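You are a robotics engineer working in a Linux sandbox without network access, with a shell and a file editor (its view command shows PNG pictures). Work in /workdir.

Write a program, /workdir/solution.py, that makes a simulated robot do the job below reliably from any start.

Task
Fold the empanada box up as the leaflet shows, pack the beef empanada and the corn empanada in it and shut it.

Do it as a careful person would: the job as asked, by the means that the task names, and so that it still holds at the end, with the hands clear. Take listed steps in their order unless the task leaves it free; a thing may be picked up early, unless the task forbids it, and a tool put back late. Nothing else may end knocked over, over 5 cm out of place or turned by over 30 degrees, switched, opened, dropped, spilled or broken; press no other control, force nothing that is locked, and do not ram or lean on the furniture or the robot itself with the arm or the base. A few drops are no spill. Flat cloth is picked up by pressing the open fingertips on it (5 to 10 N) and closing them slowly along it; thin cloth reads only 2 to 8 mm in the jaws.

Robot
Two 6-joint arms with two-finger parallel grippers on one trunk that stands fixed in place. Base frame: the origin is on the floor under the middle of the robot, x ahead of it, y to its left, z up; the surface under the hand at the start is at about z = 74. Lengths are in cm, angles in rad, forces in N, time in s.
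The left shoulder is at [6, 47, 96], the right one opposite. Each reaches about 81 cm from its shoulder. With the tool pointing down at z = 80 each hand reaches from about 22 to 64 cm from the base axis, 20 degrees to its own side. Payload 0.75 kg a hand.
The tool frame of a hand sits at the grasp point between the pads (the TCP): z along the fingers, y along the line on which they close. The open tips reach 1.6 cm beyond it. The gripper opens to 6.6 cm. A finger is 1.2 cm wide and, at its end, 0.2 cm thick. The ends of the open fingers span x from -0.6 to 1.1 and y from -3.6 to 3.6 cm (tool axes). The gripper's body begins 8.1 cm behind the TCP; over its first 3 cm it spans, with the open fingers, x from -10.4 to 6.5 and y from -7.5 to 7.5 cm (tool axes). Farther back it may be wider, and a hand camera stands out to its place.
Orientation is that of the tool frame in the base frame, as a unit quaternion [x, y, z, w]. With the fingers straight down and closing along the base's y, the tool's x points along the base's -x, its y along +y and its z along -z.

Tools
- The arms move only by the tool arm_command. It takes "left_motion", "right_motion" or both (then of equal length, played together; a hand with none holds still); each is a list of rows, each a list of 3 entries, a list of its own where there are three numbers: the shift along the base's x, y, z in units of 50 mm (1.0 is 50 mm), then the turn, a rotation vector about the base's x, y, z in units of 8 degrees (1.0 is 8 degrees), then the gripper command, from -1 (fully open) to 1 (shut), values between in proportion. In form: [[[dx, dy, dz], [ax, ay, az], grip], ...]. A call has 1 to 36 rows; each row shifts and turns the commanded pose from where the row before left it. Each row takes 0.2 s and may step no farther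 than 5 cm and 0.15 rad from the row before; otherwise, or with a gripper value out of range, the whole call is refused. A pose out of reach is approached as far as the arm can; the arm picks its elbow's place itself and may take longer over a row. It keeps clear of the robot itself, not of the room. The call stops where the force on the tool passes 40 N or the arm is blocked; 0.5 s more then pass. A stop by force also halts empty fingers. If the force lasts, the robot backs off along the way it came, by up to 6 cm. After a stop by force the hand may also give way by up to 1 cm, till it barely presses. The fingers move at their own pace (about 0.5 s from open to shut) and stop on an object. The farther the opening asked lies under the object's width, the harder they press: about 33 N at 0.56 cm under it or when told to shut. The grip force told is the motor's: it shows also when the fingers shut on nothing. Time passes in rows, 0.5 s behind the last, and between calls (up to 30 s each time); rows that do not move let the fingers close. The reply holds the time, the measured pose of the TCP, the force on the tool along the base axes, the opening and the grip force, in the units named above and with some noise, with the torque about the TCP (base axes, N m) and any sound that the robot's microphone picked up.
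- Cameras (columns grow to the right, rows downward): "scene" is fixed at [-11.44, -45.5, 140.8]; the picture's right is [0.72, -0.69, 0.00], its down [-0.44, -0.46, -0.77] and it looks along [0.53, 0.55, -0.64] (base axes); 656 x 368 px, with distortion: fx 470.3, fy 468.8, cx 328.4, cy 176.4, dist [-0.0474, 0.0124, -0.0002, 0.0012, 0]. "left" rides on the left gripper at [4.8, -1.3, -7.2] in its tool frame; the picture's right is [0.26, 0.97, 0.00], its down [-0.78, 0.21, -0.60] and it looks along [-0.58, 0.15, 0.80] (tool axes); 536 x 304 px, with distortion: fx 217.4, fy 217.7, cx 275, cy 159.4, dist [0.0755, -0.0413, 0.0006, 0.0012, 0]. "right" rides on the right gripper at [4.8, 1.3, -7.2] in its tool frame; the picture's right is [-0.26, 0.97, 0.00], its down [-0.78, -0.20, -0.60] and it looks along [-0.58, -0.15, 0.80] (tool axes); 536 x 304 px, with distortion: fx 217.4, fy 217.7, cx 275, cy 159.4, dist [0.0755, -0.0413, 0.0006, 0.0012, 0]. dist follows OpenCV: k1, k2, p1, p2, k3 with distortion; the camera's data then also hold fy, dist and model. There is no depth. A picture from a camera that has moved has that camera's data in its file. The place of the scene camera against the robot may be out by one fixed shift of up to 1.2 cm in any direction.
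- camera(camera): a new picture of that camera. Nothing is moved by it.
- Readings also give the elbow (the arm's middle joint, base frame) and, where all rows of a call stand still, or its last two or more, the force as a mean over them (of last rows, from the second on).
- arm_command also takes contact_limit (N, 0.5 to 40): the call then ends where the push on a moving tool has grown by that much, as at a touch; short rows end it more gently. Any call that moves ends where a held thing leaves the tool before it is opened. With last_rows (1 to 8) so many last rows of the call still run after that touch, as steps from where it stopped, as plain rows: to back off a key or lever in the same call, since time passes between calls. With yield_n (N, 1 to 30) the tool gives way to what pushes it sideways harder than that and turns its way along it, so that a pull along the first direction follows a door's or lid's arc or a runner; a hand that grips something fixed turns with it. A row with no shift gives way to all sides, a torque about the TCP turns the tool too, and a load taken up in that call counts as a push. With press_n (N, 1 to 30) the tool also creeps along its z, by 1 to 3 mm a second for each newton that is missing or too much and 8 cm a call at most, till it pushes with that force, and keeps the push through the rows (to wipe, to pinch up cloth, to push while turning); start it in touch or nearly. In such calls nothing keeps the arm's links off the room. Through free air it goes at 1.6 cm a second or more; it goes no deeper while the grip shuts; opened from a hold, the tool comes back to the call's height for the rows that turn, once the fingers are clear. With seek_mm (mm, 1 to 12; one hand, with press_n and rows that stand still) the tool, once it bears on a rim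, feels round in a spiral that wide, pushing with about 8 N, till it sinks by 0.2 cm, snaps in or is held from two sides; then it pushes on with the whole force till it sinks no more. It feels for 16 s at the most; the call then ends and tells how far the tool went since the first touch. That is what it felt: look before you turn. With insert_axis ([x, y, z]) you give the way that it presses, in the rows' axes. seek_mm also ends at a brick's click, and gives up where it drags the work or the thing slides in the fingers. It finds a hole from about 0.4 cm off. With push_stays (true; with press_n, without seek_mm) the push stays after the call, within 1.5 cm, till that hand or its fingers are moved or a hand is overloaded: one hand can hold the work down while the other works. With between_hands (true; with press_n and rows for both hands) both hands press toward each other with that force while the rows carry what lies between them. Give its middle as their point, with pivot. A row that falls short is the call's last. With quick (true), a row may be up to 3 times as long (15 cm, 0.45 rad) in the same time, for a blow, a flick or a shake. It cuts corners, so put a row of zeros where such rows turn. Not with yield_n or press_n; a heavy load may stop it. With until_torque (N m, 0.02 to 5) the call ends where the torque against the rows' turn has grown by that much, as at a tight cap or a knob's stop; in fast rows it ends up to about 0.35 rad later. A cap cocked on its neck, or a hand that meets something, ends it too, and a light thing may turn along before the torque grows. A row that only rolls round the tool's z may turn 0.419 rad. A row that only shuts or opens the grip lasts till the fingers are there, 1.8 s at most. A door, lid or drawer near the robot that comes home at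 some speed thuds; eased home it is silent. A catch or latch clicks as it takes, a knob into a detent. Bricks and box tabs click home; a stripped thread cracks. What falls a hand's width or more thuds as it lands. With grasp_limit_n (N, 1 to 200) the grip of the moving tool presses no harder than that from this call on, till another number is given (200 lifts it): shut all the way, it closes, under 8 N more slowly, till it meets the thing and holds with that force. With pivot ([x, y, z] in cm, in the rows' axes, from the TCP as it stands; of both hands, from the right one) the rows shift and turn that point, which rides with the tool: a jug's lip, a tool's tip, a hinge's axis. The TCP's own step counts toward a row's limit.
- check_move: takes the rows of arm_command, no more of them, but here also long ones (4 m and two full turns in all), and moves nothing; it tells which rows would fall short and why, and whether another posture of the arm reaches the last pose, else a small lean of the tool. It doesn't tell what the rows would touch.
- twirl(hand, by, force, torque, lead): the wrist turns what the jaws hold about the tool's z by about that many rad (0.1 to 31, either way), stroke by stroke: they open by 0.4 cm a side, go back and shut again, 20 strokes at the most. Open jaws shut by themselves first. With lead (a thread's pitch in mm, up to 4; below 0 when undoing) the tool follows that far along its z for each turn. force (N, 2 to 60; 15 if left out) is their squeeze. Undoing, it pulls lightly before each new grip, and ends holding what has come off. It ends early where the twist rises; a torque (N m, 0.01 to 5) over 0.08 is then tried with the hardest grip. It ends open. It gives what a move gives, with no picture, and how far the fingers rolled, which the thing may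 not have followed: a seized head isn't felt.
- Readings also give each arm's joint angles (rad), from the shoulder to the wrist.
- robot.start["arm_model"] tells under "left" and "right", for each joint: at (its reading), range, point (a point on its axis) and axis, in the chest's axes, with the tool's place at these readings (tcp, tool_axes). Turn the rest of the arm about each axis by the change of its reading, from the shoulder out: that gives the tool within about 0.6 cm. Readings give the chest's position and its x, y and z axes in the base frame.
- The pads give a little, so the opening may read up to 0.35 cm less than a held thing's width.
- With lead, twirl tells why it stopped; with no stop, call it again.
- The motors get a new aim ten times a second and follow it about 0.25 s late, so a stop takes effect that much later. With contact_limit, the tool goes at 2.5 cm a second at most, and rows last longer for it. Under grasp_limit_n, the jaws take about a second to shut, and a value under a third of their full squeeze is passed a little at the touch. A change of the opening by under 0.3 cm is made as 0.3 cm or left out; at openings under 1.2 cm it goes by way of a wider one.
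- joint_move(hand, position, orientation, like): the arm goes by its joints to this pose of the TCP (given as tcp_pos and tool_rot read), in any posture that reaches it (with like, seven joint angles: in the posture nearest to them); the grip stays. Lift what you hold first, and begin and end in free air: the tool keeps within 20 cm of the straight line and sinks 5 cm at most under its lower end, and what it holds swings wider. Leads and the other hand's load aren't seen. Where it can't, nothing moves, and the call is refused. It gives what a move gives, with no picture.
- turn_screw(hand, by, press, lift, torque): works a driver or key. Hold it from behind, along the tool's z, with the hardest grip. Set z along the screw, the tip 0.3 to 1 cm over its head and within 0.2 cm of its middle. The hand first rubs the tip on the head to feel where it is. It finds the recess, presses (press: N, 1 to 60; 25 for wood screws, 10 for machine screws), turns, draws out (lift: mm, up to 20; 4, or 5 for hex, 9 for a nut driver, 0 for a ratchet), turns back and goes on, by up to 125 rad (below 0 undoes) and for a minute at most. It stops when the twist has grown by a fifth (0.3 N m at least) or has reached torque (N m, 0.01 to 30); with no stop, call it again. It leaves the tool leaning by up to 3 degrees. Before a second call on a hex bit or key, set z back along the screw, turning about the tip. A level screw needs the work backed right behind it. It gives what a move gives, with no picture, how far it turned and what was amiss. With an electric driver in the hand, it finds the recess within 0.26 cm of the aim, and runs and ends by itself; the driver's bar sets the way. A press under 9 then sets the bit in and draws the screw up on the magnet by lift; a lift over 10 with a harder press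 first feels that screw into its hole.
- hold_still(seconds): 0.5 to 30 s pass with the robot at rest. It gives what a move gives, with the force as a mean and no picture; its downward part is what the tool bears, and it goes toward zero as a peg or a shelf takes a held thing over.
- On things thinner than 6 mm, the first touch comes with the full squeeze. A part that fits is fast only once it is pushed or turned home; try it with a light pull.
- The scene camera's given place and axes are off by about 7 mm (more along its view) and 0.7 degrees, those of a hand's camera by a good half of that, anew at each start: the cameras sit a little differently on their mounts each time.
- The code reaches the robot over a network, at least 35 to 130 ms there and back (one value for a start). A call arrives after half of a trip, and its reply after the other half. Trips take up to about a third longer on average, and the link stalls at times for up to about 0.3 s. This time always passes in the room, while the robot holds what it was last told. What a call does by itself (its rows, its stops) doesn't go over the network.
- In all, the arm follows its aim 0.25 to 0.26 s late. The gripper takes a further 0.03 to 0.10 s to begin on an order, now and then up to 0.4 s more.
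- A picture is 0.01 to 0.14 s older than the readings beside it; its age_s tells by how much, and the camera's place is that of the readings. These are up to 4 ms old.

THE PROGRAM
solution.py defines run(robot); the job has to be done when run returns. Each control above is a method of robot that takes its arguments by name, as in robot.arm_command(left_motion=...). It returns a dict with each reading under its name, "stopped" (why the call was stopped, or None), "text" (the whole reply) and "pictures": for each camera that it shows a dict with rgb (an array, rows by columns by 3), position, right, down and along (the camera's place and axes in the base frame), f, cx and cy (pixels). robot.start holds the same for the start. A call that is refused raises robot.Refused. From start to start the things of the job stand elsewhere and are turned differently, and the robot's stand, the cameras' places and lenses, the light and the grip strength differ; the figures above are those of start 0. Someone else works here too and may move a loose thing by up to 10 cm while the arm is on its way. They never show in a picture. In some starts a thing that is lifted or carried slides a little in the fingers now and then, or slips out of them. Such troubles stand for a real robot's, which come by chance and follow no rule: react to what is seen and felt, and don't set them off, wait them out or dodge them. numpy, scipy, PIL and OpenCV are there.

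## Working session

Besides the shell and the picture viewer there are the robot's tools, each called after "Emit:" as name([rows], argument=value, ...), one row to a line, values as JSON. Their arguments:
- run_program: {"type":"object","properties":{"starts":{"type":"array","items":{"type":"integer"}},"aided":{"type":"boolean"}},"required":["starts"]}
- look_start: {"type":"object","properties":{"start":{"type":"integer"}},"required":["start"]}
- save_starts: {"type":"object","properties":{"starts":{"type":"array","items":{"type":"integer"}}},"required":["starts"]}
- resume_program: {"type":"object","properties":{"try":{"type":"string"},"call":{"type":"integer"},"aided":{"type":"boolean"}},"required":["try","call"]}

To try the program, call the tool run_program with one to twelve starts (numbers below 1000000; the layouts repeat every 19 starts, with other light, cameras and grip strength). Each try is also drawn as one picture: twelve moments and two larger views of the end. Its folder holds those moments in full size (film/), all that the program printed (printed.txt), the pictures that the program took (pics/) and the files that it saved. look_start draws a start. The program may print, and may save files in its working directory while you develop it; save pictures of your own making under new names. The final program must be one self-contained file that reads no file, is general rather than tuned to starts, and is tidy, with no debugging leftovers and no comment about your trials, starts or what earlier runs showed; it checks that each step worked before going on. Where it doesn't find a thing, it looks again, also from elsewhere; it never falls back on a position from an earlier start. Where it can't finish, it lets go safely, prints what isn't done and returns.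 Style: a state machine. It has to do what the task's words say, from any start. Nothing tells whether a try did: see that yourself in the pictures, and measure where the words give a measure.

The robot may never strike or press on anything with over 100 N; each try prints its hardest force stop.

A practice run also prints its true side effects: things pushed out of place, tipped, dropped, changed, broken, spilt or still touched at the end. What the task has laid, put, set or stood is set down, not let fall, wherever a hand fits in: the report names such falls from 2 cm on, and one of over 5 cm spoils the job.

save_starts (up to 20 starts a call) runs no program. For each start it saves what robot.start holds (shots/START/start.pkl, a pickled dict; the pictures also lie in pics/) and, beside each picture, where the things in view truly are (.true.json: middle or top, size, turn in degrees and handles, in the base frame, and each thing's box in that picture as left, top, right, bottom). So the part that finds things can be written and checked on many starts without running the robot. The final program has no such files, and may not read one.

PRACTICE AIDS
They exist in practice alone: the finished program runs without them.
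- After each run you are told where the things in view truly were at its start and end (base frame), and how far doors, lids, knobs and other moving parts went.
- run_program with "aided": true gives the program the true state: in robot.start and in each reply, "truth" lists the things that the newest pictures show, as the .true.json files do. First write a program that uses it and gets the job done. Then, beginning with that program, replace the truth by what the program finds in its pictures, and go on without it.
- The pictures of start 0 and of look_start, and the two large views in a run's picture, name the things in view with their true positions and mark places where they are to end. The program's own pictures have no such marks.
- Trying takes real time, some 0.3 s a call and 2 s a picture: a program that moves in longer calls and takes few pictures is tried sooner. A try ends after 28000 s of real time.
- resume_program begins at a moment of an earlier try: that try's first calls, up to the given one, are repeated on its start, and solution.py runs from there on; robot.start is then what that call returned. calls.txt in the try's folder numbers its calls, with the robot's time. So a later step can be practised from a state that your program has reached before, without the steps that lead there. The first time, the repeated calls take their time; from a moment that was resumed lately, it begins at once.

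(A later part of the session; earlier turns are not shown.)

```bash
cd /workdir && ls && wc -l src/*.py devtools.py exp.py solution.py mock.py && cat solution.py exp.py
```

```text
__pycache__
ctl.py
dev.py
devtools.py
exp.py
geo0.py
id1.py
id2.py
id3.py
kin.py
ll
mock.py
mont.py
pics
runs
shots
solution.py
src
start0
t1.py
t10.py
t11.py
t12.py
t2.py
t3.py
t4.py
t5.py
t6.py
t7.py
t8.py
t9.py
v
vis.py
vis0.py
  233 src/a_geom.py
  309 src/b_vision.py
  201 src/c_motion.py
   89 src/d_room.py
   88 src/e_plan.py
  210 src/f_steps.py
  222 src/g_look.py
  122 src/h_move.py
   84 devtools.py
   29 exp.py
    6 solution.py
   41 mock.py
 1634 total
import sys; sys.path.insert(0,'/workdir')
from exp import *
def run(robot):
    g=DevRig(robot); g.aid=True
    survey(g); g.log('ROOM',r1(g.room.board),r1(g.room.leaflet))
    for n in('side+','side-','front ear-','back ear-','back ear+','front ear+','front'): do(g,n)
from devtools import *
def make(name,a): return FrontRoll(a) if name=='front' else Ear(name,a) if 'ear' in name else Fold(name,a)
def suits(g,job):
    def f(pose,least):
        s=job.stance(g,pose,least); return s[0] if s else 0
    return f
def place(g,job):
    for _ in range(3):
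        s=job.stance(g,g.belief.pose)
        if s and s[0]>0.55: return s
        m=plan_move(g,suits(g,job),s[0]+0.15 if s else 0)
        if not m: break
        g.log('MOVE',m[0].hand,r1(m[0].point),m[0].pressed,r1(m[1][0]*[1,1,57.3]),'->',r1(m[1][-1]*[1,1,57.3]),len(m[1]))
        park(g,g.arms[OTHER[m[0].hand]]); move_box(g,*m); park(g,g.right); observe(g)
    return job.stance(g,g.belief.pose)
def begin(g,job,s):
    score,hand,way,(spot,R,pivot,lean)=s; arm,holder=g.arms[hand],g.arms[OTHER[hand]]
    g.log('JOB',job.name,f'{score:.2f}',hand,way,'hold',r1(spot),lean,r1(R[:,2])); g.mem['s']=s
    park(g,arm); g.approach(holder,spot+3*UP,R,pivot,OPEN)
    g.play(g.path(holder).to(spot+0.6*UP).to(spot,push=-HOLD_FORCE*UP,rows=4))
    g.approach(arm,*job.hover(way)); check_box(g,arm); return arm,holder,way
def finish(g,arm,holder,about=ZERO):
    park(g,arm); g.play(g.path(holder).to(push=ZERO,rows=2).by(4*UP)); park(g,holder); observe(g,about)
def do(g,name):
    job=make(name,g.belief.angles); s=place(g,job)
    if not s: raise Trouble('no stance for '+name)
    arm,holder,way=begin(g,job,s); job.perform(g,arm,holder,way)
    for n in([name,'top','inner'] if name=='front' else [name]): g.belief.expect_angle(n,90,10)
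    finish(g,arm,holder,vec(0,18,0) if name[:4] in('wing','flap') else ZERO)
```

```bash
cd /workdir && cat src/a_geom.py src/c_motion.py
```

```text
import copy

import cv2
import numpy as np
from scipy.sparse import coo_matrix
from scipy.sparse.csgraph import dijkstra
from scipy.spatial import cKDTree
from scipy.spatial.distance import cdist
from scipy.spatial.transform import Rotation

# ---------------------------------------------------------------- geometry (cm, rad, N)

TABLE = 74.0
rad, deg, norm = np.radians, np.degrees, np.linalg.norm


def vec(*values):
    return np.array(values[0] if len(values) == 1 else values, float)


EX, EY, UP = np.eye(3)
ZERO = np.zeros(3)


def turn(rotvec):
    return Rotation.from_rotvec(rotvec).as_matrix()


def rotvec(matrix):
    return Rotation.from_matrix(matrix).as_rotvec()


def turn_z(angle):
    return turn(np.multiply.outer(angle, UP))


def turn_y(angle):
    return turn(np.multiply.outer(angle, EY))


def wrap(angle):
    return (angle + np.pi) % (2 * np.pi) - np.pi


def unit(v):
    return v / (norm(v, axis=-1, keepdims=True) + 1e-12)


def apply(matrices, vectors):
    return np.einsum('...ij,...j->...i', matrices, vectors)


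def tool_axes(along, closing):
    """Tool orientation with the fingers along `along`, closing as near to `closing` as can be."""
    z = unit(vec(along))
    y = unit(closing - z * np.dot(closing, z))
    return np.column_stack([np.cross(y, z), y, z])


def leaning(toward, degrees):
    """Direction of fingers that point down and, by so many degrees, toward a level direction."""
    return np.sin(rad(degrees)) * unit(vec(toward)) - np.cos(rad(degrees)) * UP


# ---------------------------------------------------------------- the arms

SIGN = {'left': -1.0, 'right': 1.0}
UPPER_ARM, FOREARM, HAND_LENGTH, ELBOW_BEND = 30.586, 30.0, 19.98, 0.1962
JOINT_LOW = vec(-3.0, -1.75, 0.1, -2.9, 0.2, -2.98)
JOINT_HIGH = vec(3.0, 1.19, 3.0, 2.9, 2.15, 2.98)
JOINT_STIFFNESS = vec(50, 265, 227, 78, 37, 10.4)
OPEN = 6.6
TIP = vec(0.35, 0, 1.78)


def finger(side, gap=OPEN):
    """The end of one finger's inner face in the tool frame."""
    return TIP + side * gap / 2 * EY


def shoulder(hand):
    return vec(6.01, -47 * SIGN[hand], 96.0)


def linkage(hand, q):
    """Tool position and orientation, and a point and the direction of each joint's axis."""
    s, base = SIGN[hand], shoulder(hand)
    waist = turn_z(s * q[0])
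    elbow = base + waist @ turn_y(q[1] + ELBOW_BEND)[:, 2] * UPPER_ARM
    forearm = waist @ turn_y(q[1] + q[2])
    wrist = elbow + forearm[:, 2] * FOREARM
    rolled = forearm @ turn_z(s * q[3])
    tool = rolled @ turn_y(q[4]) @ turn_z(s * q[5])
    points = vec(base, base, elbow, wrist, wrist, wrist)
    axes = vec(s * UP, waist[:, 1], waist[:, 1], s * forearm[:, 2], rolled[:, 1], s * tool[:, 2])
    return wrist + tool[:, 2] * HAND_LENGTH, tool, points, axes


def inverse(hand, p, R):
    """Joint angles for tool poses (any number of them); NaN where the wrist is out of reach."""
    s = SIGN[hand]
    w = p - R[..., 2] * HAND_LENGTH - shoulder(hand)
    heading, level = np.arctan2(w[..., 1], w[..., 0]), np.hypot(w[..., 0], w[..., 1])
    span, slope = np.hypot(level, w[..., 2]), np.arctan2(level, w[..., 2])
    with np.errstate(invalid='ignore'):
        upper = slope - np.arccos((UPPER_ARM**2 + span**2 - FOREARM**2) / (2 * UPPER_ARM * span))
        fore = slope + np.arccos((FOREARM**2 + span**2 - UPPER_ARM**2) / (2 * FOREARM * span))
    c, n = np.cos(heading)[..., None], np.sin(heading)[..., None]
    outward, across = c * R[..., 0, :] + n * R[..., 1, :], c * R[..., 1, :] - n * R[..., 0, :]
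    c, n = np.cos(fore)[..., None], np.sin(fore)[..., None]
    normal, along = c * outward - n * R[..., 2, :], n * outward + c * R[..., 2, :]
    return np.stack([s * heading, upper - ELBOW_BEND, fore - upper + ELBOW_BEND,
                     s * np.arctan2(across[..., 2], normal[..., 2]),
                     np.arccos(np.clip(along[..., 2], -1, 1)),
                     s * np.arctan2(along[..., 1], -along[..., 0])], -1)


def joint_margin(q):
    return np.nan_to_num(np.minimum(q - JOINT_LOW, JOINT_HIGH - q), nan=-1).min(-1)


def gravity_torques(hand, q):
    _, tool, points, axes = linkage(hand, q)
    base, elbow, wrist = points[0], points[2], points[3]
    masses = ((0.79, base + 0.7 * (elbow - base), 2), (0.73, elbow + 0.6 * (wrist - elbow), 3),
              (0.85, wrist + 7.5 * tool[:, 2], 6))
    torques = np.zeros(6)
    for mass, centre, n in masses:
        torques[:n] += mass * 0.0981 * (np.cross(centre - points[:n], -UP) * axes[:n]).sum(1)
    return torques


# ---------------------------------------------------------------- the box
# Box frame: origin on the table under the floor's middle, y from the front wall to the lid.
# Panels that come in pairs end in '+' or '-', by the sign of their x.

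HALF = 0.15


def both_halves(half):
    return half + [(-x, y) for x, y in half[::-1]]


def blank_panels():
    """Each panel's parent, a point of its hinge, the way out from the hinge, and its flat outline."""
    panels = {
        'floor': (None, (0, 0), (0, 0), both_halves([(8.15, -7.65), (8.15, 7.65)])),
        'front': ('floor', (0, -7.65), (0, -1), both_halves([(8.15, -12.15), (8.15, -7.65)])),
        'top': ('front', (0, -12.15), (0, -1), both_halves([(7.8, -12.85), (7.8, -12.15)])),
        'inner': ('top', (0, -12.85), (0, -1), both_halves([(7.53, -17.17), (7.8, -12.85)])),
        'back': ('floor', (0, 7.65), (0, 1), both_halves([(8.15, 7.65), (8.15, 12.15)])),
        'lid': ('back', (0, 12.15), (0, 1), both_halves([(7.72, 12.15), (7.72, 26.45)])),
        'flap': ('lid', (0, 26.45), (0, 1), both_halves([(7.12, 26.45), (5.97, 30.03)]))}
    for s, end in ((1, '+'), (-1, '-')):
        pairs = {
            'side': ('floor', (8.15, 0), (1, 0), [(8.15, -7.32), (12.62, -7.32), (12.62, 7.32), (8.15, 7.32)]),
            'front ear': ('side' + end, (10.4, -7.32), (0, -1),
                          [(8.35, -7.32), (8.35, -13.14), (11.4, -13.14), (12.4, -11.3), (12.4, -7.32)]),
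            'back ear': ('side' + end, (10.4, 7.32), (0, 1),
                         [(8.35, 7.32), (12.45, 7.32), (12.45, 10.5), (11.4, 12.4), (8.35, 12.4)]),
            'wing': ('lid', (7.72, 20.5), (1, 0), [(7.72, 12.58), (9.45, 13.65), (10.55, 15.15),
                                                   (11.37, 16.75), (11.37, 24.25), (7.72, 25.75)])}
        for name, (parent, hinge, out, outline) in pairs.items():
            panels[name + end] = (parent, (s * hinge[0], hinge[1]), (s * out[0], out[1]),
                                  [(s * x, y) for x, y in outline[::s]])
    return panels


PANELS = blank_panels()
NAMES = list(PANELS)
INDEX = {name: i for i, name in enumerate(NAMES)}
COUNT = len(NAMES)
PARENT = [INDEX.get(PANELS[name][0], -1) for name in NAMES]
HINGE = vec([[*PANELS[name][1], HALF] for name in NAMES])
OUT = vec([[*PANELS[name][2], 0] for name in NAMES])
AXIS = np.cross(OUT, UP)
OUTLINE = [vec(PANELS[name][3]) for name in NAMES]
WIDTH = vec([((OUTLINE[i] - HINGE[i, :2]) @ OUT[i, :2]).max() for i in range(COUNT)])


def ancestors(i):
    return [i] + ancestors(PARENT[i]) if i > 0 else []


MOVED_BY = np.array([[j in ancestors(i) for j in range(COUNT)] for i in range(COUNT)])


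def panel_frames(angles):
    """Each panel's turn and shift from its flat place, in the box frame."""
    R, t = turn(AXIS * angles[:, None]), np.zeros((COUNT, 3))
    for i in range(1, COUNT):
        k = PARENT[i]
        R[i] = R[k] @ R[i]
        t[i] = R[k] @ HINGE[i] + t[k] - R[i] @ HINGE[i]
    return R, t


def beyond_outline(outline, xy):
    """How far points lie outside a convex, anticlockwise outline (negative inside)."""
    edges = np.roll(outline, -1, 0) - outline
    normals = unit(np.column_stack([edges[:, 1], -edges[:, 0]]))
    return (xy @ normals.T - (outline * normals).sum(1)).max(-1)


def first_panel(frames, eye, rays, skip=None):
    """The first panel that each ray meets (-1 for none), and how far along the ray."""
    nearest, panel = np.full(len(rays), np.inf), np.full(len(rays), -1)
    for i, (R, t) in enumerate(zip(*frames)):
        origin, d = (eye - t) @ R, rays @ R
        s = (HALF - origin[2]) / np.where(np.abs(d[:, 2]) < 1e-9, 1e-9, d[:, 2])
        hit = (s > 0) & (s < nearest) & (beyond_outline(OUTLINE[i], origin[:2] + s[:, None] * d[:, :2]) < 0)
        if skip is not None:
            hit &= skip != i
        nearest[hit], panel[hit] = s[hit], i
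    return panel, nearest


def edge_samples(spacing=0.55):
    """Points along all panel edges: panel, hinge there (-1 on a cut edge), place, direction, way out."""
    rows = []
    for i, outline in enumerate(OUTLINE):
        joined = [j for j in range(COUNT) if i == PARENT[j] or j == PARENT[i]]
        for a, b in zip(outline, np.roll(outline, -1, 0)):
            along, n = unit(b - a), max(1, int(norm(b - a) / spacing))
            out = vec(along[1], -along[0])
            for p in a + np.outer((np.arange(n) + 0.5) / n, b - a):
                hinges = [max(i, j) for j in joined if beyond_outline(OUTLINE[j], p + 0.05 * out) < 0]
                rows.append((i, hinges[0] if hinges else -1, *p, HALF, *along, 0, *out, 0))
    rows = vec(rows)
    return rows[:, 0].astype(int), rows[:, 1].astype(int), rows[:, 2:5], rows[:, 5:8], rows[:, 8:11]


EDGE_PANEL, EDGE_HINGE, EDGE_POINT, EDGE_ALONG, EDGE_OUT = edge_samples()


# ---------------------------------------------------------------- moving

class Trouble(Exception):
    """A step did not go as it should."""


class Path:
    """True tool poses, one per row, each with a jaw gap and the force that the tool is to exert."""

    def __init__(self, arm, origin=ZERO, axes=np.eye(3)):
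        self.arm, self.origin, self.axes, self.keys = arm, origin, axes, []
        p, R = arm.aim()
        self.p, self.R = (p - origin) @ axes, axes.T @ R
        self.gap, self.push, self.pivot = arm.gap, arm.push @ axes, arm.pivot

    def put(self, point, R, pivot=None, gap=None, push=None):
        """One row that puts `pivot` (tool frame), where the push acts, at `point`."""
        self.pivot = self.pivot if pivot is None else pivot
        self.gap = self.gap if gap is None else gap
        self.push = self.push if push is None else vec(push)
        self.p, self.R = point - R @ self.pivot, R
        self.keys.append((self.origin + self.axes @ self.p, self.axes @ R, self.gap,
                          self.axes @ self.push, self.pivot))
        return self

    def to(self, point=None, R=None, pivot=None, gap=None, push=None, step=2.5, twist=0.1, rows=1):
        """A straight line of the pivot, with an even turn and an even change of the push."""
        pivot = self.pivot if pivot is None else pivot
        start, axes, force = self.p + self.R @ pivot, self.R, self.push
        shift = ZERO if point is None else point - start
        rotation = ZERO if R is None else rotvec(R @ axes.T)
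        more = ZERO if push is None else vec(push) - force
        rows = int(np.ceil(max(rows, norm(shift) / step, norm(rotation) / twist)))
        for share in np.arange(1, rows + 1) / rows:
            self.put(start + share * shift, turn(share * rotation) @ axes, pivot, gap, force + share * more)
        return self

    def by(self, shift, **options):
        return self.to(self.p + self.R @ self.pivot + shift, **options)


class Arm:
    """Turns true poses into rows, making up for the joints' friction, sag and softness."""

    def __init__(self, hand, belief):
        self.hand, self.belief = hand, belief
        self.gap, self.push, self.pivot, self.mounted = OPEN, ZERO, TIP, False

    def read(self, reply):
        self.read_p = vec(reply[self.hand + '_tcp_pos'])
        self.read_R = Rotation.from_quat(reply[self.hand + '_tool_rot']).as_matrix()
        self.q = inverse(self.hand, self.read_p, self.read_R)
        listed = np.delete(vec(reply[self.hand + '_joint angles']), 2)
        if not np.abs(self.q - listed).max() < 0.02:
            self.q = listed
        self.opening = reply[self.hand + '_opening']

    def pose(self):
        return self.belief.tool(self.hand, self.q)

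    def point(self, pivot=TIP):
        p, R = self.pose()
        return p + R @ pivot

    def aim(self):
        return self.belief.tool(self.hand, self.aim_q)

    def lag(self, q):
        """How far the joints sag, and how far friction holds them back."""
        weight = gravity_torques(self.hand, q)
        return (-weight * vec(0, 0.0029, 0.0024, 0.013, 0.027, 0),
                vec(0.0045, 0.003 + 0.0013 * abs(weight[1]), 0.0075, 0.0025, 0.0018, 0.004))

    def settle(self, commanded=None):
        """Aim at where the arm now is; `commanded` is the pose that the robot holds, if that has changed."""
        self.commanded = self.commanded if commanded is None else commanded
        self.aim_q, self.push = self.q, ZERO
        sag, band = self.lag(self.q)
        lead = np.nan_to_num(inverse(self.hand, *self.commanded) - self.q) - sag
        self.friction = np.clip(lead / band, -1, 1)
        self.rest = lead - band * self.friction

    def row(self, p, R, gap, push, pivot):
        """Shift and turn of the commanded pose that bring the tool to this true pose with this push."""
        q = self.belief.joints(self.hand, p, R)
        moved = q - self.aim_q
        self.friction = np.clip(self.friction + moved / 0.001, -1, 1)
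        self.rest = self.rest * np.exp(-np.abs(moved) / 0.02)
        sag, band = self.lag(q)
        p, R, points, axes = linkage(self.hand, q)
        torques = np.cross(axes, p + R @ pivot - points) @ push / 100
        p, R = linkage(self.hand, q + sag + band * self.friction + self.rest + torques / JOINT_STIFFNESS)[:2]
        shift, rotation = p - self.commanded[0], rotvec(R @ self.commanded[1].T)
        self.commanded, self.aim_q, self.gap, self.push, self.pivot = (p, R), q, gap, push, pivot
        return shift, rotation, 1 - 2 * gap / OPEN


class Rig:
    """The robot's two arms and three cameras."""

    def __init__(self, robot):
        self.robot, self.belief, self.room = robot, Belief(), Room()
        self.arms = {hand: Arm(hand, self.belief) for hand in SIGN}
        self.left, self.right = self.arms['left'], self.arms['right']
        self.read(robot.start)
        for arm in self.arms.values():
            arm.settle((arm.read_p, arm.read_R))

    def read(self, reply):
        self.reply = reply
        for arm in self.arms.values():
            arm.read(reply)

    def view(self, camera, picture=None):
        view = View(picture or self.robot.camera(camera=camera)['pictures'][camera])
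        view.camera = camera
        if camera in self.arms:
            arm = self.arms[camera]
            view.joints, view.mount = arm.q, (arm.read_R.T @ view.R, (view.t - arm.read_p) @ arm.read_R)
        return view

    def path(self, arm):
        """A new path for this arm, in the box frame."""
        return Path(arm, *on_table(self.belief.pose))

    def on_box(self, point):
        origin, axes = on_table(self.belief.pose)
        return (point - origin) @ axes

    def play(self, *paths, **options):
        """Play paths together; raises Trouble where one is out of reach or is cut short."""
        length = max(len(path.keys) for path in paths)
        for path in paths:
            path.keys += path.keys[-1:] * (length - len(path.keys))
            q = self.belief.joints(path.arm.hand, *(vec([key[k] for key in path.keys]) for k in (0, 1)), sag=False)
            if joint_margin(q).min() < -0.03:
                raise Trouble(f'out of the {path.arm.hand} arm\'s reach')
        rows = {path.arm.hand + '_motion': [] for path in paths}
        for keys in zip(*(path.keys for path in paths)):
            steps = [path.arm.row(*key) for path, key in zip(paths, keys)]
            parts = 1 + int(max(max(norm(shift) / 4.8, norm(rotation) / 0.143) for shift, rotation, _ in steps))
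            for motion, (shift, rotation, grip) in zip(rows.values(), steps):
                motion += [[(shift / 5 / parts).tolist(), (deg(rotation) / 8 / parts).tolist(), float(grip)]] * parts
        for first in range(0, len(motion), 36):
            self.read(self.robot.arm_command(**{k: v[first:first + 36] for k, v in rows.items()}, **options))
            if self.reply['stopped'] or 'out of reach' in self.reply['text']:
                for arm in self.arms.values() if self.reply['stopped'] else [path.arm for path in paths]:
                    arm.settle((arm.read_p, arm.read_R))
                raise Trouble(self.reply['stopped'] or 'a move fell short')

    def jump(self, arm, q):
        """A move by the joints through free air, which also fixes the commanded pose."""
        p, R = linkage(arm.hand, q)[:2]
        self.read(self.robot.joint_move(hand=arm.hand, position=p.tolist(), like=np.insert(q, 2, 0).tolist(),
                                        orientation=Rotation.from_matrix(R).as_quat().tolist()))
        arm.settle((p, R))

    def leeway(self, arm, joints, gap):
        """The least gap between a hand at these joint angles and the table, the box, the room or the other arm."""
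        other = self.arms[OTHER[arm.hand]]
        balls = vec([hand_balls(*self.belief.tool(arm.hand, q), gap) for q in joints])
        gaps = np.minimum(self.room.clearance(balls), balls[..., 2] - TABLE)
        if self.belief.has_box:
            gaps = np.minimum(gaps, cKDTree(standing_points(self.belief.angles)).query(self.on_box(balls))[0])
        balls = np.concatenate([balls, [forearm_balls(arm.hand, q) for q in joints]], 1)
        others = np.concatenate([hand_balls(*other.pose(), other.gap), forearm_balls(other.hand, other.q)])
        radii = np.concatenate([RADII, [3.3] * 4])
        return min((gaps - RADII).min(), apart(balls, radii, others[None], radii).min())

    def travel(self, arm, p, R, gap=OPEN, pivot=TIP):
        """Through free air to a tool pose in the base frame, by the lowest way that keeps clear."""
        (p0, R0), best = arm.aim(), None
        for rise, drop in ((0, 0), (3, 3), (0, 8), (8, 0), (8, 8), (14, 14), (20, 20)):
            level = max(p0[2] + rise, p[2] + drop)
            stops = vec([arm.aim_q, self.belief.joints(arm.hand, vec(*p0[:2], level if rise else p0[2]), R0),
                         self.belief.joints(arm.hand, vec(*p[:2], level if drop else p[2]), R),
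                         self.belief.joints(arm.hand, p, R)])
            if joint_margin(stops[1:]).min() < -0.03:
                continue
            joints = np.concatenate([np.linspace(a, b, 2 + int(np.abs((b - a) * [18, 18, 14, 9, 9, 8]).max()))[1:]
                                     for a, b in zip(stops, stops[1:]) if np.abs(b - a).max() > 0.02]
                                    + [stops[-1:]])
            leeway = min(self.leeway(arm, joints, max(gap, arm.gap)), 2.5)
            if best is None or leeway > best[0] + 0.3:
                best = leeway, joints
            if leeway >= 2.2:
                break
        if best is None or best[0] < 0:
            raise Trouble(f'no free way for the {arm.hand} hand')
        path = Path(arm)
        for q in best[1]:
            there, axes = self.belief.tool(arm.hand, q)
            path.put(there + axes @ pivot, axes, pivot, gap, ZERO)
        self.play(path)

    def approach(self, arm, point, R, pivot, gap):
        """Travel till `pivot` is at a point of the box frame."""
        origin, axes = on_table(self.belief.pose)
        self.travel(arm, origin + axes @ (point - R @ pivot), axes @ R, gap, pivot)
```

```bash
cd /workdir && cat src/d_room.py src/e_plan.py src/f_steps.py
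```

```text
# ---------------------------------------------------------------- keeping clear

PLATE_FRONT, PLATE_TOP = 18.0, 83.5
BOARD_HALF, BOARD_LOADED = vec(7.5, 10.5), 3.5
LEAFLET_HALF, LEAFLET_DEEP, LEAFLET_HIGH = 21.0, 19.3, 26.5
FINGER_BALLS = vec([0.4, 0.2, 0.7, 0.8], [0.4, 0.5, -1.3, 1.3], [0.4, 0.9, -3.8, 1.7], [0.3, 1.3, -6.5, 2.0])
BODY_BALLS = vec([0, 5.2, -10, 2.6], [0, -5.2, -10, 2.6], [0, 0, -10, 3.0], [-4.5, 0, -13, 2.6], [-8, 0, -12, 3.2],
                 [4.2, 0, -9, 2.4], [0, 0, -14.5, 3.8], [0, 0, -19.5, 3.6])
RADII = np.concatenate([FINGER_BALLS[:, 3].repeat(2), BODY_BALLS[:, 3]])
BODY = slice(2 * len(FINGER_BALLS), None)


def hand_balls(p, R, gap):
    """Centres of balls (RADII) that cover a hand, from the fingertips to the wrist."""
    sides = np.tile([1, -1], len(FINGER_BALLS))
    local = np.concatenate([FINGER_BALLS[:, :3].repeat(2, 0), BODY_BALLS[:, :3]])
    local[:len(sides), 1] *= sides
    spread = np.concatenate([sides, np.zeros(len(BODY_BALLS))])[:, None] * EY / 2
    local = local + spread * np.asarray(gap)[..., None, None]
    return p[..., None, :] + local @ np.swapaxes(R, -1, -2)


def forearm_balls(hand, q):
    elbow, wrist = linkage(hand, q)[2][2:4]
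    return wrist + np.outer([0.2, 0.4, 0.6, 0.8], elbow - wrist)


def apart(a, radii_a, b, radii_b):
    """The gap between each set of balls in `a` and each set in `b`."""
    gaps = [(cdist(a.reshape(-1, 3), balls) - radii_b).min(1).reshape(len(a), -1) - radii_a for balls in b]
    return np.min(gaps, 2).T


def beyond_rectangle(points, pose, half):
    """Level distance of points from a rectangle at pose (x, y, yaw); negative inside."""
    local = np.abs((points[..., :2] - pose[:2]) @ turn_z(pose[2])[:2, :2]) - half
    return norm(np.maximum(local, 0), axis=-1) + np.minimum(local.max(-1), 0)


def card_points(angles):
    """Points on the edges and across the faces of all panels, in the box frame, and their panels."""
    R, t = panel_frames(angles)
    middles = vec([[*outline.mean(0), HALF] for outline in OUTLINE])
    rim, panel = EDGE_POINT[::2], EDGE_PANEL[::2]
    points = np.concatenate([rim, (rim + middles[panel])[::2] / 2, middles])
    panel = np.concatenate([panel, panel[::2], np.arange(COUNT)])
    return apply(R[panel], points) + t[panel], panel


def standing_points(*states):
    """Points of the panels that stand up from the table in any of these states."""
    points = np.concatenate([card_points(angles)[0] for angles in states])
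    return np.concatenate([points[points[:, 2] > 0.9], [[0, 0, -99]]])


class Room:
    """The table top (a convex outline), the serving board and the leaflet's foot (x, y, yaw each)."""

    def __init__(self):
        self.table = self.board = self.leaflet = None

    def clearance(self, points):
        """Distance of points from the robot's plate, the loaded board and the leaning leaflet."""
        x, height = points[..., 0], points[..., 2] - TABLE
        gap = np.hypot(np.maximum(x - PLATE_FRONT, 0), np.maximum(points[..., 2] - PLATE_TOP, 0))
        if self.board is not None:
            gap = np.minimum(gap, np.hypot(np.maximum(beyond_rectangle(points, self.board, BOARD_HALF), 0),
                                           np.maximum(height - BOARD_LOADED, 0)))
        if self.leaflet is not None:
            local = (points[..., :2] - self.leaflet[:2]) @ turn_z(self.leaflet[2])[:2, :2]
            slope = unit(vec(LEAFLET_DEEP, LEAFLET_HIGH))
            face = np.maximum(height * slope[0] - local[..., 0] * slope[1], height - LEAFLET_HIGH)
            gap = np.minimum(gap, np.hypot(np.maximum(face, 0), np.maximum(np.abs(local[..., 1]) - LEAFLET_HALF, 0)))
        return gap

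    def flat_clearance(self, points):
        """Level distance of points on the table from the board and the leaflet."""
        gap = np.full(points.shape[:-1], 99.0)
        if self.board is not None:
            gap = beyond_rectangle(points, self.board, BOARD_HALF)
        if self.leaflet is not None:
            middle = self.leaflet + turn_z(self.leaflet[2]) @ EX * LEAFLET_DEEP / 2
            gap = np.minimum(gap, beyond_rectangle(points, middle, vec(LEAFLET_DEEP / 2, LEAFLET_HALF)))
        return gap

    def inside_table(self, points):
        return -beyond_outline(self.table, points[..., :2])


# ---------------------------------------------------------------- choosing where the hands go
# Scores are 0 at the limit of what can be done and 1 where it is comfortable.

OTHER = {'left': 'right', 'right': 'left'}
HOLD_FORCE = 23.0


def on_table(pose):
    """Origin and axes of a box at pose (x, y, yaw)."""
    return vec(pose[0], pose[1], TABLE), turn_z(pose[2])


class Poses:
    """Tool poses in the box frame; the last axis runs over the moments of one stroke."""

    def __init__(self, strokes):
        self.p, self.R, self.gap = (vec([[key[k] for key in keys] for keys in strokes]) for k in range(3))
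        self.balls = hand_balls(self.p, self.R, self.gap)

    def comfort(self, rig, hand, pose, spare=0.0, among=slice(None)):
        """How well an arm reaches each stroke and keeps clear of the room, with the box at `pose`."""
        origin, axes = on_table(pose)
        q = rig.belief.joints(hand, origin + self.p[among] @ axes.T, axes @ self.R[among], sag=False)
        score = (joint_margin(q).min(-1) - 0.02 - spare) / 0.12
        near = score > 0
        gaps = rig.room.clearance(origin + self.balls[among][near] @ axes.T) - RADII
        score[near] = np.minimum(score[near], (gaps.min((1, 2)) - 0.5) / 2.5)
        return score


def holds_on(panels, standing):
    """Ways to press both open fingertips on these flat panels, clear of the standing ones."""
    outlines = [OUTLINE[INDEX[name]] for name in panels]
    spots = vec([(x, y, 2 * HALF) for x in np.arange(-9.9, 10, 3.3) for y in np.arange(-15.3, 26, 2.9)])
    holds = []
    for heading in rad(np.arange(0, 360, 30)):
        toward = turn_z(heading) @ EX
        across = np.cross(toward, UP)
        rim = spots[:, None, :2] + vec([a * 4.2 * across + b * 0.9 * toward for a in (1, -1) for b in (1, -1)])[:, :2]
        inside = (np.min([beyond_outline(outline, rim) for outline in outlines], 0) < 0).all(1)
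        for lean in (-18, 5, 22, 36, 47):
            R = tool_axes(leaning(toward, lean), -across)
            pivot = TIP + 0.5 * np.sign(lean) * EX
            holds += [(spot, R, pivot, lean) for spot in spots[inside]]
    balls = Poses([[(spot - R @ pivot, R, OPEN)] for spot, R, pivot, _ in holds]).balls[:, 0]
    free = (cKDTree(standing).query(balls)[0] - RADII).min(1) > 0.7
    return [hold for hold, ok in zip(holds, free) if ok]


class Job:
    """A step done by one hand while the other presses the box on the table.

    A subclass gives `ways` to do it, their `keys` (tool poses) and `load` (the twist on the holding hand).
    """

    def prepare(self, panels, standing):
        self.holds = holds_on(panels, standing)
        self.work = Poses([self.keys(way) for way in self.ways])
        self.hold = Poses([[(spot - R @ pivot, R, OPEN)] for spot, R, pivot, _ in self.holds])
        gaps = apart(self.hold.balls[:, 0], RADII, self.work.balls.reshape(len(self.ways), -1, 3),
                     np.tile(RADII, self.work.p.shape[1])).T
        spots = vec([hold[0] for hold in self.holds])
        twist = vec([self.load(way, spots) for way in self.ways])
        self.together = np.minimum((gaps - 1.0) / 3.0, (125 - twist) / 70)
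        self.liking = (vec([self.like(way) for way in self.ways])[:, None] - twist / 500
                       - vec([abs(hold[3]) for hold in self.holds]) / 400)

    def like(self, way):
        return 0.0

    def stance(self, rig, pose, least=0.0):
        """The best (score, working hand, way, hold) with the box at `pose`; None if all score under `least`."""
        best = None
        for hand in SIGN:
            work = self.work.comfort(rig, hand, pose)
            ways = np.flatnonzero(work > least)
            holds = np.flatnonzero((self.together[ways] > least).any(0))
            if len(holds) == 0:
                continue
            hold = self.hold.comfort(rig, OTHER[hand], pose, 0.06, holds)
            score = np.minimum(np.minimum(work[ways, None], hold), self.together[np.ix_(ways, holds)])
            liked = np.where(score > least, np.minimum(score, 1) + self.liking[np.ix_(ways, holds)], -np.inf)
            i, j = np.unravel_index(liked.argmax(), liked.shape)
            if score[i, j] > least and (best is None or liked[i, j] > best[0]):
                best = (liked[i, j], min(score[i, j], 1), hand, self.ways[ways[i]], self.holds[holds[j]])
        return best and best[1:]


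# ---------------------------------------------------------------- folding

TRAY_FLAT = ('floor', 'front', 'top', 'inner', 'back')


def with_angle(angles, name, degrees):
    return np.where(np.arange(COUNT) == INDEX[name], rad(degrees), angles)


def lying_flat(angles, names):
    """Those of these panels that lie on the table."""
    return [name for name in names if np.abs(angles[MOVED_BY[INDEX[name]]]).sum() < rad(6)]


class EdgeLift(Job):
    """Carries a flat panel's edge up on a leaning fingertip."""

    LEAN, PUSH, CARRY = 25, 9.0, 40

    def __init__(self, name, width, places):
        i = INDEX[name]
        self.name, self.width, self.hinge, self.out, self.axis = name, width, HINGE[i], OUT[i], AXIS[i]
        self.ways = [(place, skew, side) for place in places for skew in (0, -30, 30) for side in (1, -1)]

    def like(self, way):
        return -abs(way[1]) / 150

    def load(self, way, spots):
        return self.PUSH * np.abs((spots - self.hinge) @ self.axis - way[0])

    def tool(self, way):
        """The tool's axes, and the leading corner of its lower fingertip."""
        _, skew, side = way
        out = turn_z(rad(skew)) @ self.out
        R = tool_axes(leaning(-out, self.LEAN), side * out)
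        return R, finger(side) - 0.5 * EX * np.sign(np.round(R[:, 0] @ self.out, 3))

    def at(self, way, out, height):
        return self.hinge + way[0] * self.axis + out * self.out + (height - HALF) * UP

    def along(self, degrees):
        return np.cos(rad(degrees)) * self.out + np.sin(rad(degrees)) * UP

    def on(self, way, degrees, radius, under=0.0):
        return self.hinge + way[0] * self.axis + radius * self.along(degrees) - under * self.along(degrees + 90)

    def hover(self, way):
        R, pivot = self.tool(way)
        return self.at(way, self.width + 0.7, 4.0), R, pivot, OPEN

    def lift_edge(self, rig, arm, holder, way):
        """Touch down outside the edge, press on it and carry it up far enough to leave a lasting bend."""
        landing = self.at(way, self.width + 0.7, 0)
        rig.play(rig.path(arm).to(landing + 0.7 * UP).to(landing, push=-5 * UP, step=0.25).to(rows=1))
        level = rig.on_box(arm.point(arm.pivot))[2] * UP
        rig.play(rig.path(arm).to(landing + level, push=-1.0 * UP, rows=2)
                 .to(self.at(way, self.width, 0) + level, push=-self.PUSH * self.out - 1.0 * UP, rows=6),
                 rig.path(holder).to(rows=3).to(push=self.PUSH / 2 * self.out - HOLD_FORCE * UP, rows=5))
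        path = rig.path(arm)
        for degrees in np.linspace(0, self.CARRY, 7)[1:]:
            path.put(self.on(way, degrees, self.width, HALF) + level, path.R,
                     push=-self.PUSH * self.along(degrees) + 2.5 * self.along(degrees + 90))
        rig.play(path)
        rig.play(rig.path(arm).to(self.on(way, self.CARRY / 2, self.width + 0.5), push=ZERO, rows=4)
                 .to(self.at(way, self.width + 0.8, 0.4), step=1.0),
                 rig.path(holder).to(push=-HOLD_FORCE * UP, rows=4))


class Fold(EdgeLift):
    """Folds a side, a wing or the flap right over, so that it springs back to upright."""

    def __init__(self, name, angles):
        super().__init__(name, WIDTH[INDEX[name]], (-2.3, 0, 2.3) if 'wing' in name else (-4.5, 0, 4.5))
        if 'side' in name:
            panels = lying_flat(angles, TRAY_FLAT + ('lid', 'side+', 'side-'))
        else:
            panels = lying_flat(angles, ('lid', 'wing+', 'wing-', 'flap'))
        self.prepare([other for other in panels if other != name],
                     standing_points(*(with_angle(angles, name, a) for a in (30, 90, 130, 165))))

    def keys(self, way):
        R, pivot = self.tool(way)
        points = (self.at(way, self.width + 0.8, 0), self.on(way, 70, self.width + 2),
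                  self.on(way, 176, self.width - 1, 0.3))
        return [(point - R @ pivot, R, OPEN) for point in points]

    def perform(self, rig, arm, holder, way):
        if rig.belief.angle(self.name) < 9:
            self.lift_edge(rig, arm, holder, way)
        radius = self.width - 1.1

        def sweep(path, angles):
            for degrees in angles:
                path.put(self.on(way, degrees, radius, 0.2), path.R,
                         push=(2 + 7 * (degrees / 176)**2) * self.along(degrees + 90))
            return path

        path = rig.path(arm).to(self.at(way, self.width + 0.8, 0.4), step=1.0).to(self.at(way, radius + 0.4, 0.5), rows=3)
        rig.play(sweep(path, np.linspace(18, 130, 11)))
        rig.play(sweep(rig.path(arm), np.linspace(138, 176, 5)).to(push=-15 * UP, rows=2).to(rows=8))
        path = sweep(rig.path(arm), np.linspace(170, 110, 5))
        rig.play(path.to(self.on(way, 75, radius + 0.5, 0.3), push=ZERO, rows=3).by(4 * UP))


class Ear(Job):
    """Swings an ear of a standing side round with one finger and pinches it flat against that side."""

    HEIGHT = 2.5

    def __init__(self, name, angles):
        i = INDEX[name]
        self.name, self.radius = name, WIDTH[i] - 1.9
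        self.ahead, self.outward = OUT[i], np.sign(HINGE[i, 0]) * EX
        self.hinge = vec(HINGE[PARENT[i], 0], HINGE[i, 1], self.HEIGHT)
        self.ways = [(lean, side) for lean in (0, -18, 18, -33, 33) for side in (1, -1)]
        self.prepare(lying_flat(angles, TRAY_FLAT + ('lid',)),
                     standing_points(*(with_angle(angles, name, a) for a in (0, 45, 90, 135))))

    def like(self, way):
        return -abs(way[0]) / 120

    def load(self, way, spots):
        return 3.5 * norm(spots - self.hinge, axis=1)

    def tool(self, way):
        lean, side = way
        return tool_axes(leaning(EY, lean), side * self.outward), finger(-side)

    def along(self, degrees):
        return np.cos(rad(degrees)) * self.ahead - np.sin(rad(degrees)) * self.outward

    def on(self, way, degrees, spare=0.0):
        """Where the inner fingertip is when it touches the ear's outer face at this angle."""
        facing = self.along(degrees - 90)
        reach = 0.65 * max(facing @ self.outward, 0) + 0.95 * abs(facing[1])
        return (self.hinge + self.radius * self.along(degrees) + (HALF + reach + spare) * facing
                + 0.95 * np.tan(rad(way[0])) * EY)

    def hover(self, way):
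        return (self.on(way, 0, 1.5) + 5 * UP, *self.tool(way), OPEN)

    def keys(self, way):
        R, pivot = self.tool(way)
        points = (self.on(way, 0, 1.5), self.on(way, 70), self.on(way, 140) - 1.5 * self.ahead + 3 * UP)
        return [(point - R @ pivot, R, OPEN) for point in points]

    def perform(self, rig, arm, holder, way):
        def sweep(path, angles):
            for degrees in angles:
                path.put(self.on(way, degrees), path.R, push=(0.5 + degrees / 70) * self.along(degrees + 90))
            return path

        rig.play(sweep(rig.path(arm).to(self.on(way, 0, 1.5), step=1.5), np.linspace(0, 138, 13)))
        middle = self.on(way, 180) * [0, 1, 1] + self.hinge[0] * EX - HALF * self.outward + 0.6 * self.ahead
        path = rig.path(arm).to(middle + 0.7 * self.ahead, pivot=TIP, push=ZERO, rows=2)
        rig.play(path.to(middle, gap=0, rows=3).to(rows=9), grasp_limit_n=20)
        path = rig.path(arm).to(gap=OPEN, rows=4)
        path.pivot = self.tool(way)[1]
        rig.play(sweep(path, (135, 120, 105)).to(self.on(way, 80), push=ZERO, rows=2).by(4 * UP), grasp_limit_n=200)


class FrontRoll(EdgeLift):
    """Raises the front wall, curls the inner wall over the ears and pinches it home."""

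    PUSH, CARRY = 6.0, 35

    def __init__(self, angles):
        super().__init__('front', 9.52, (0,))
        self.ways = [way for way in self.ways if way[1] == 0]
        self.prepare(lying_flat(angles, ('floor', 'back', 'lid')), standing_points(with_angle(angles, 'front', 90)))

    def curl(self, way, front, rest, radius):
        """The point of the inner wall's outer face at `radius`, with `rest` shared by the two upper creases."""
        return (self.on(way, front, 4.5) + 0.7 * self.along(front + rest / 2)
                + radius * self.along(front + rest) - HALF * self.along(front + rest + 90))

    def keys(self, way):
        R, pivot = self.tool(way)
        upright = tool_axes(-UP, way[2] * self.out)
        return [(self.at(way, self.width + 1, 0) - R @ pivot, R, OPEN),
                (self.at(way, self.width + 1, 0) - R @ TIP, R, 0),
                (self.curl(way, 85, 60, 3) - R @ finger(-way[2], 5), R, 5),
                (self.at(way, -0.4, 2) - upright @ TIP, upright, 3)]

    def perform(self, rig, arm, holder, way):
        side = way[2]
        if rig.belief.angle('front') < 6:
            self.lift_edge(rig, arm, holder, way)
        R = self.tool(way)[0]
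        path = rig.path(arm).to(self.at(way, self.width + 1, 0.5), R, TIP, 0, rows=4)
        path.to(self.at(way, self.width - 1, 0.6), rows=3)
        for front, rest in zip(np.linspace(15, 75, 8), np.linspace(0, 30, 8)):
            path.put(self.curl(way, front, rest, 3.1), R, push=2 * self.along(front + rest + 90))
        rig.play(path)
        path = rig.path(arm)
        for front, rest, gap in ((80, 38, 1), (84, 46, 2), (86, 55, 3), (86, 65, 4), (86, 75, 5), (85, 88, 5), (84, 100, 5)):
            path.to(self.curl(way, front, rest, 3.0), R, finger(-side, gap), gap, 3 * self.along(front + rest + 90), rows=2)
        rig.play(path)
        outer = self.at(way, HALF, 2.4)
        for rests in ((100, 110, 120), (130, 140, 150)):
            path = rig.path(arm)
            for rest in rests:
                span = self.curl(way, 90, rest, 3.0) - outer
                gap, lean = norm(span), max(0, deg(np.arcsin(unit(span)[2])))
                path.to(outer + span / 2, tool_axes(leaning(-self.out, lean), side * self.out), TIP, gap, -3 * UP, rows=2)
            rig.play(path)
        rig.play(rig.path(arm).to(self.at(way, -0.35, 1.8), gap=0, push=-3 * UP, rows=3).to(rows=6), grasp_limit_n=25)
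        rig.play(rig.path(arm).to(gap=3.0, push=ZERO, rows=3).by(6 * UP), grasp_limit_n=200)
```

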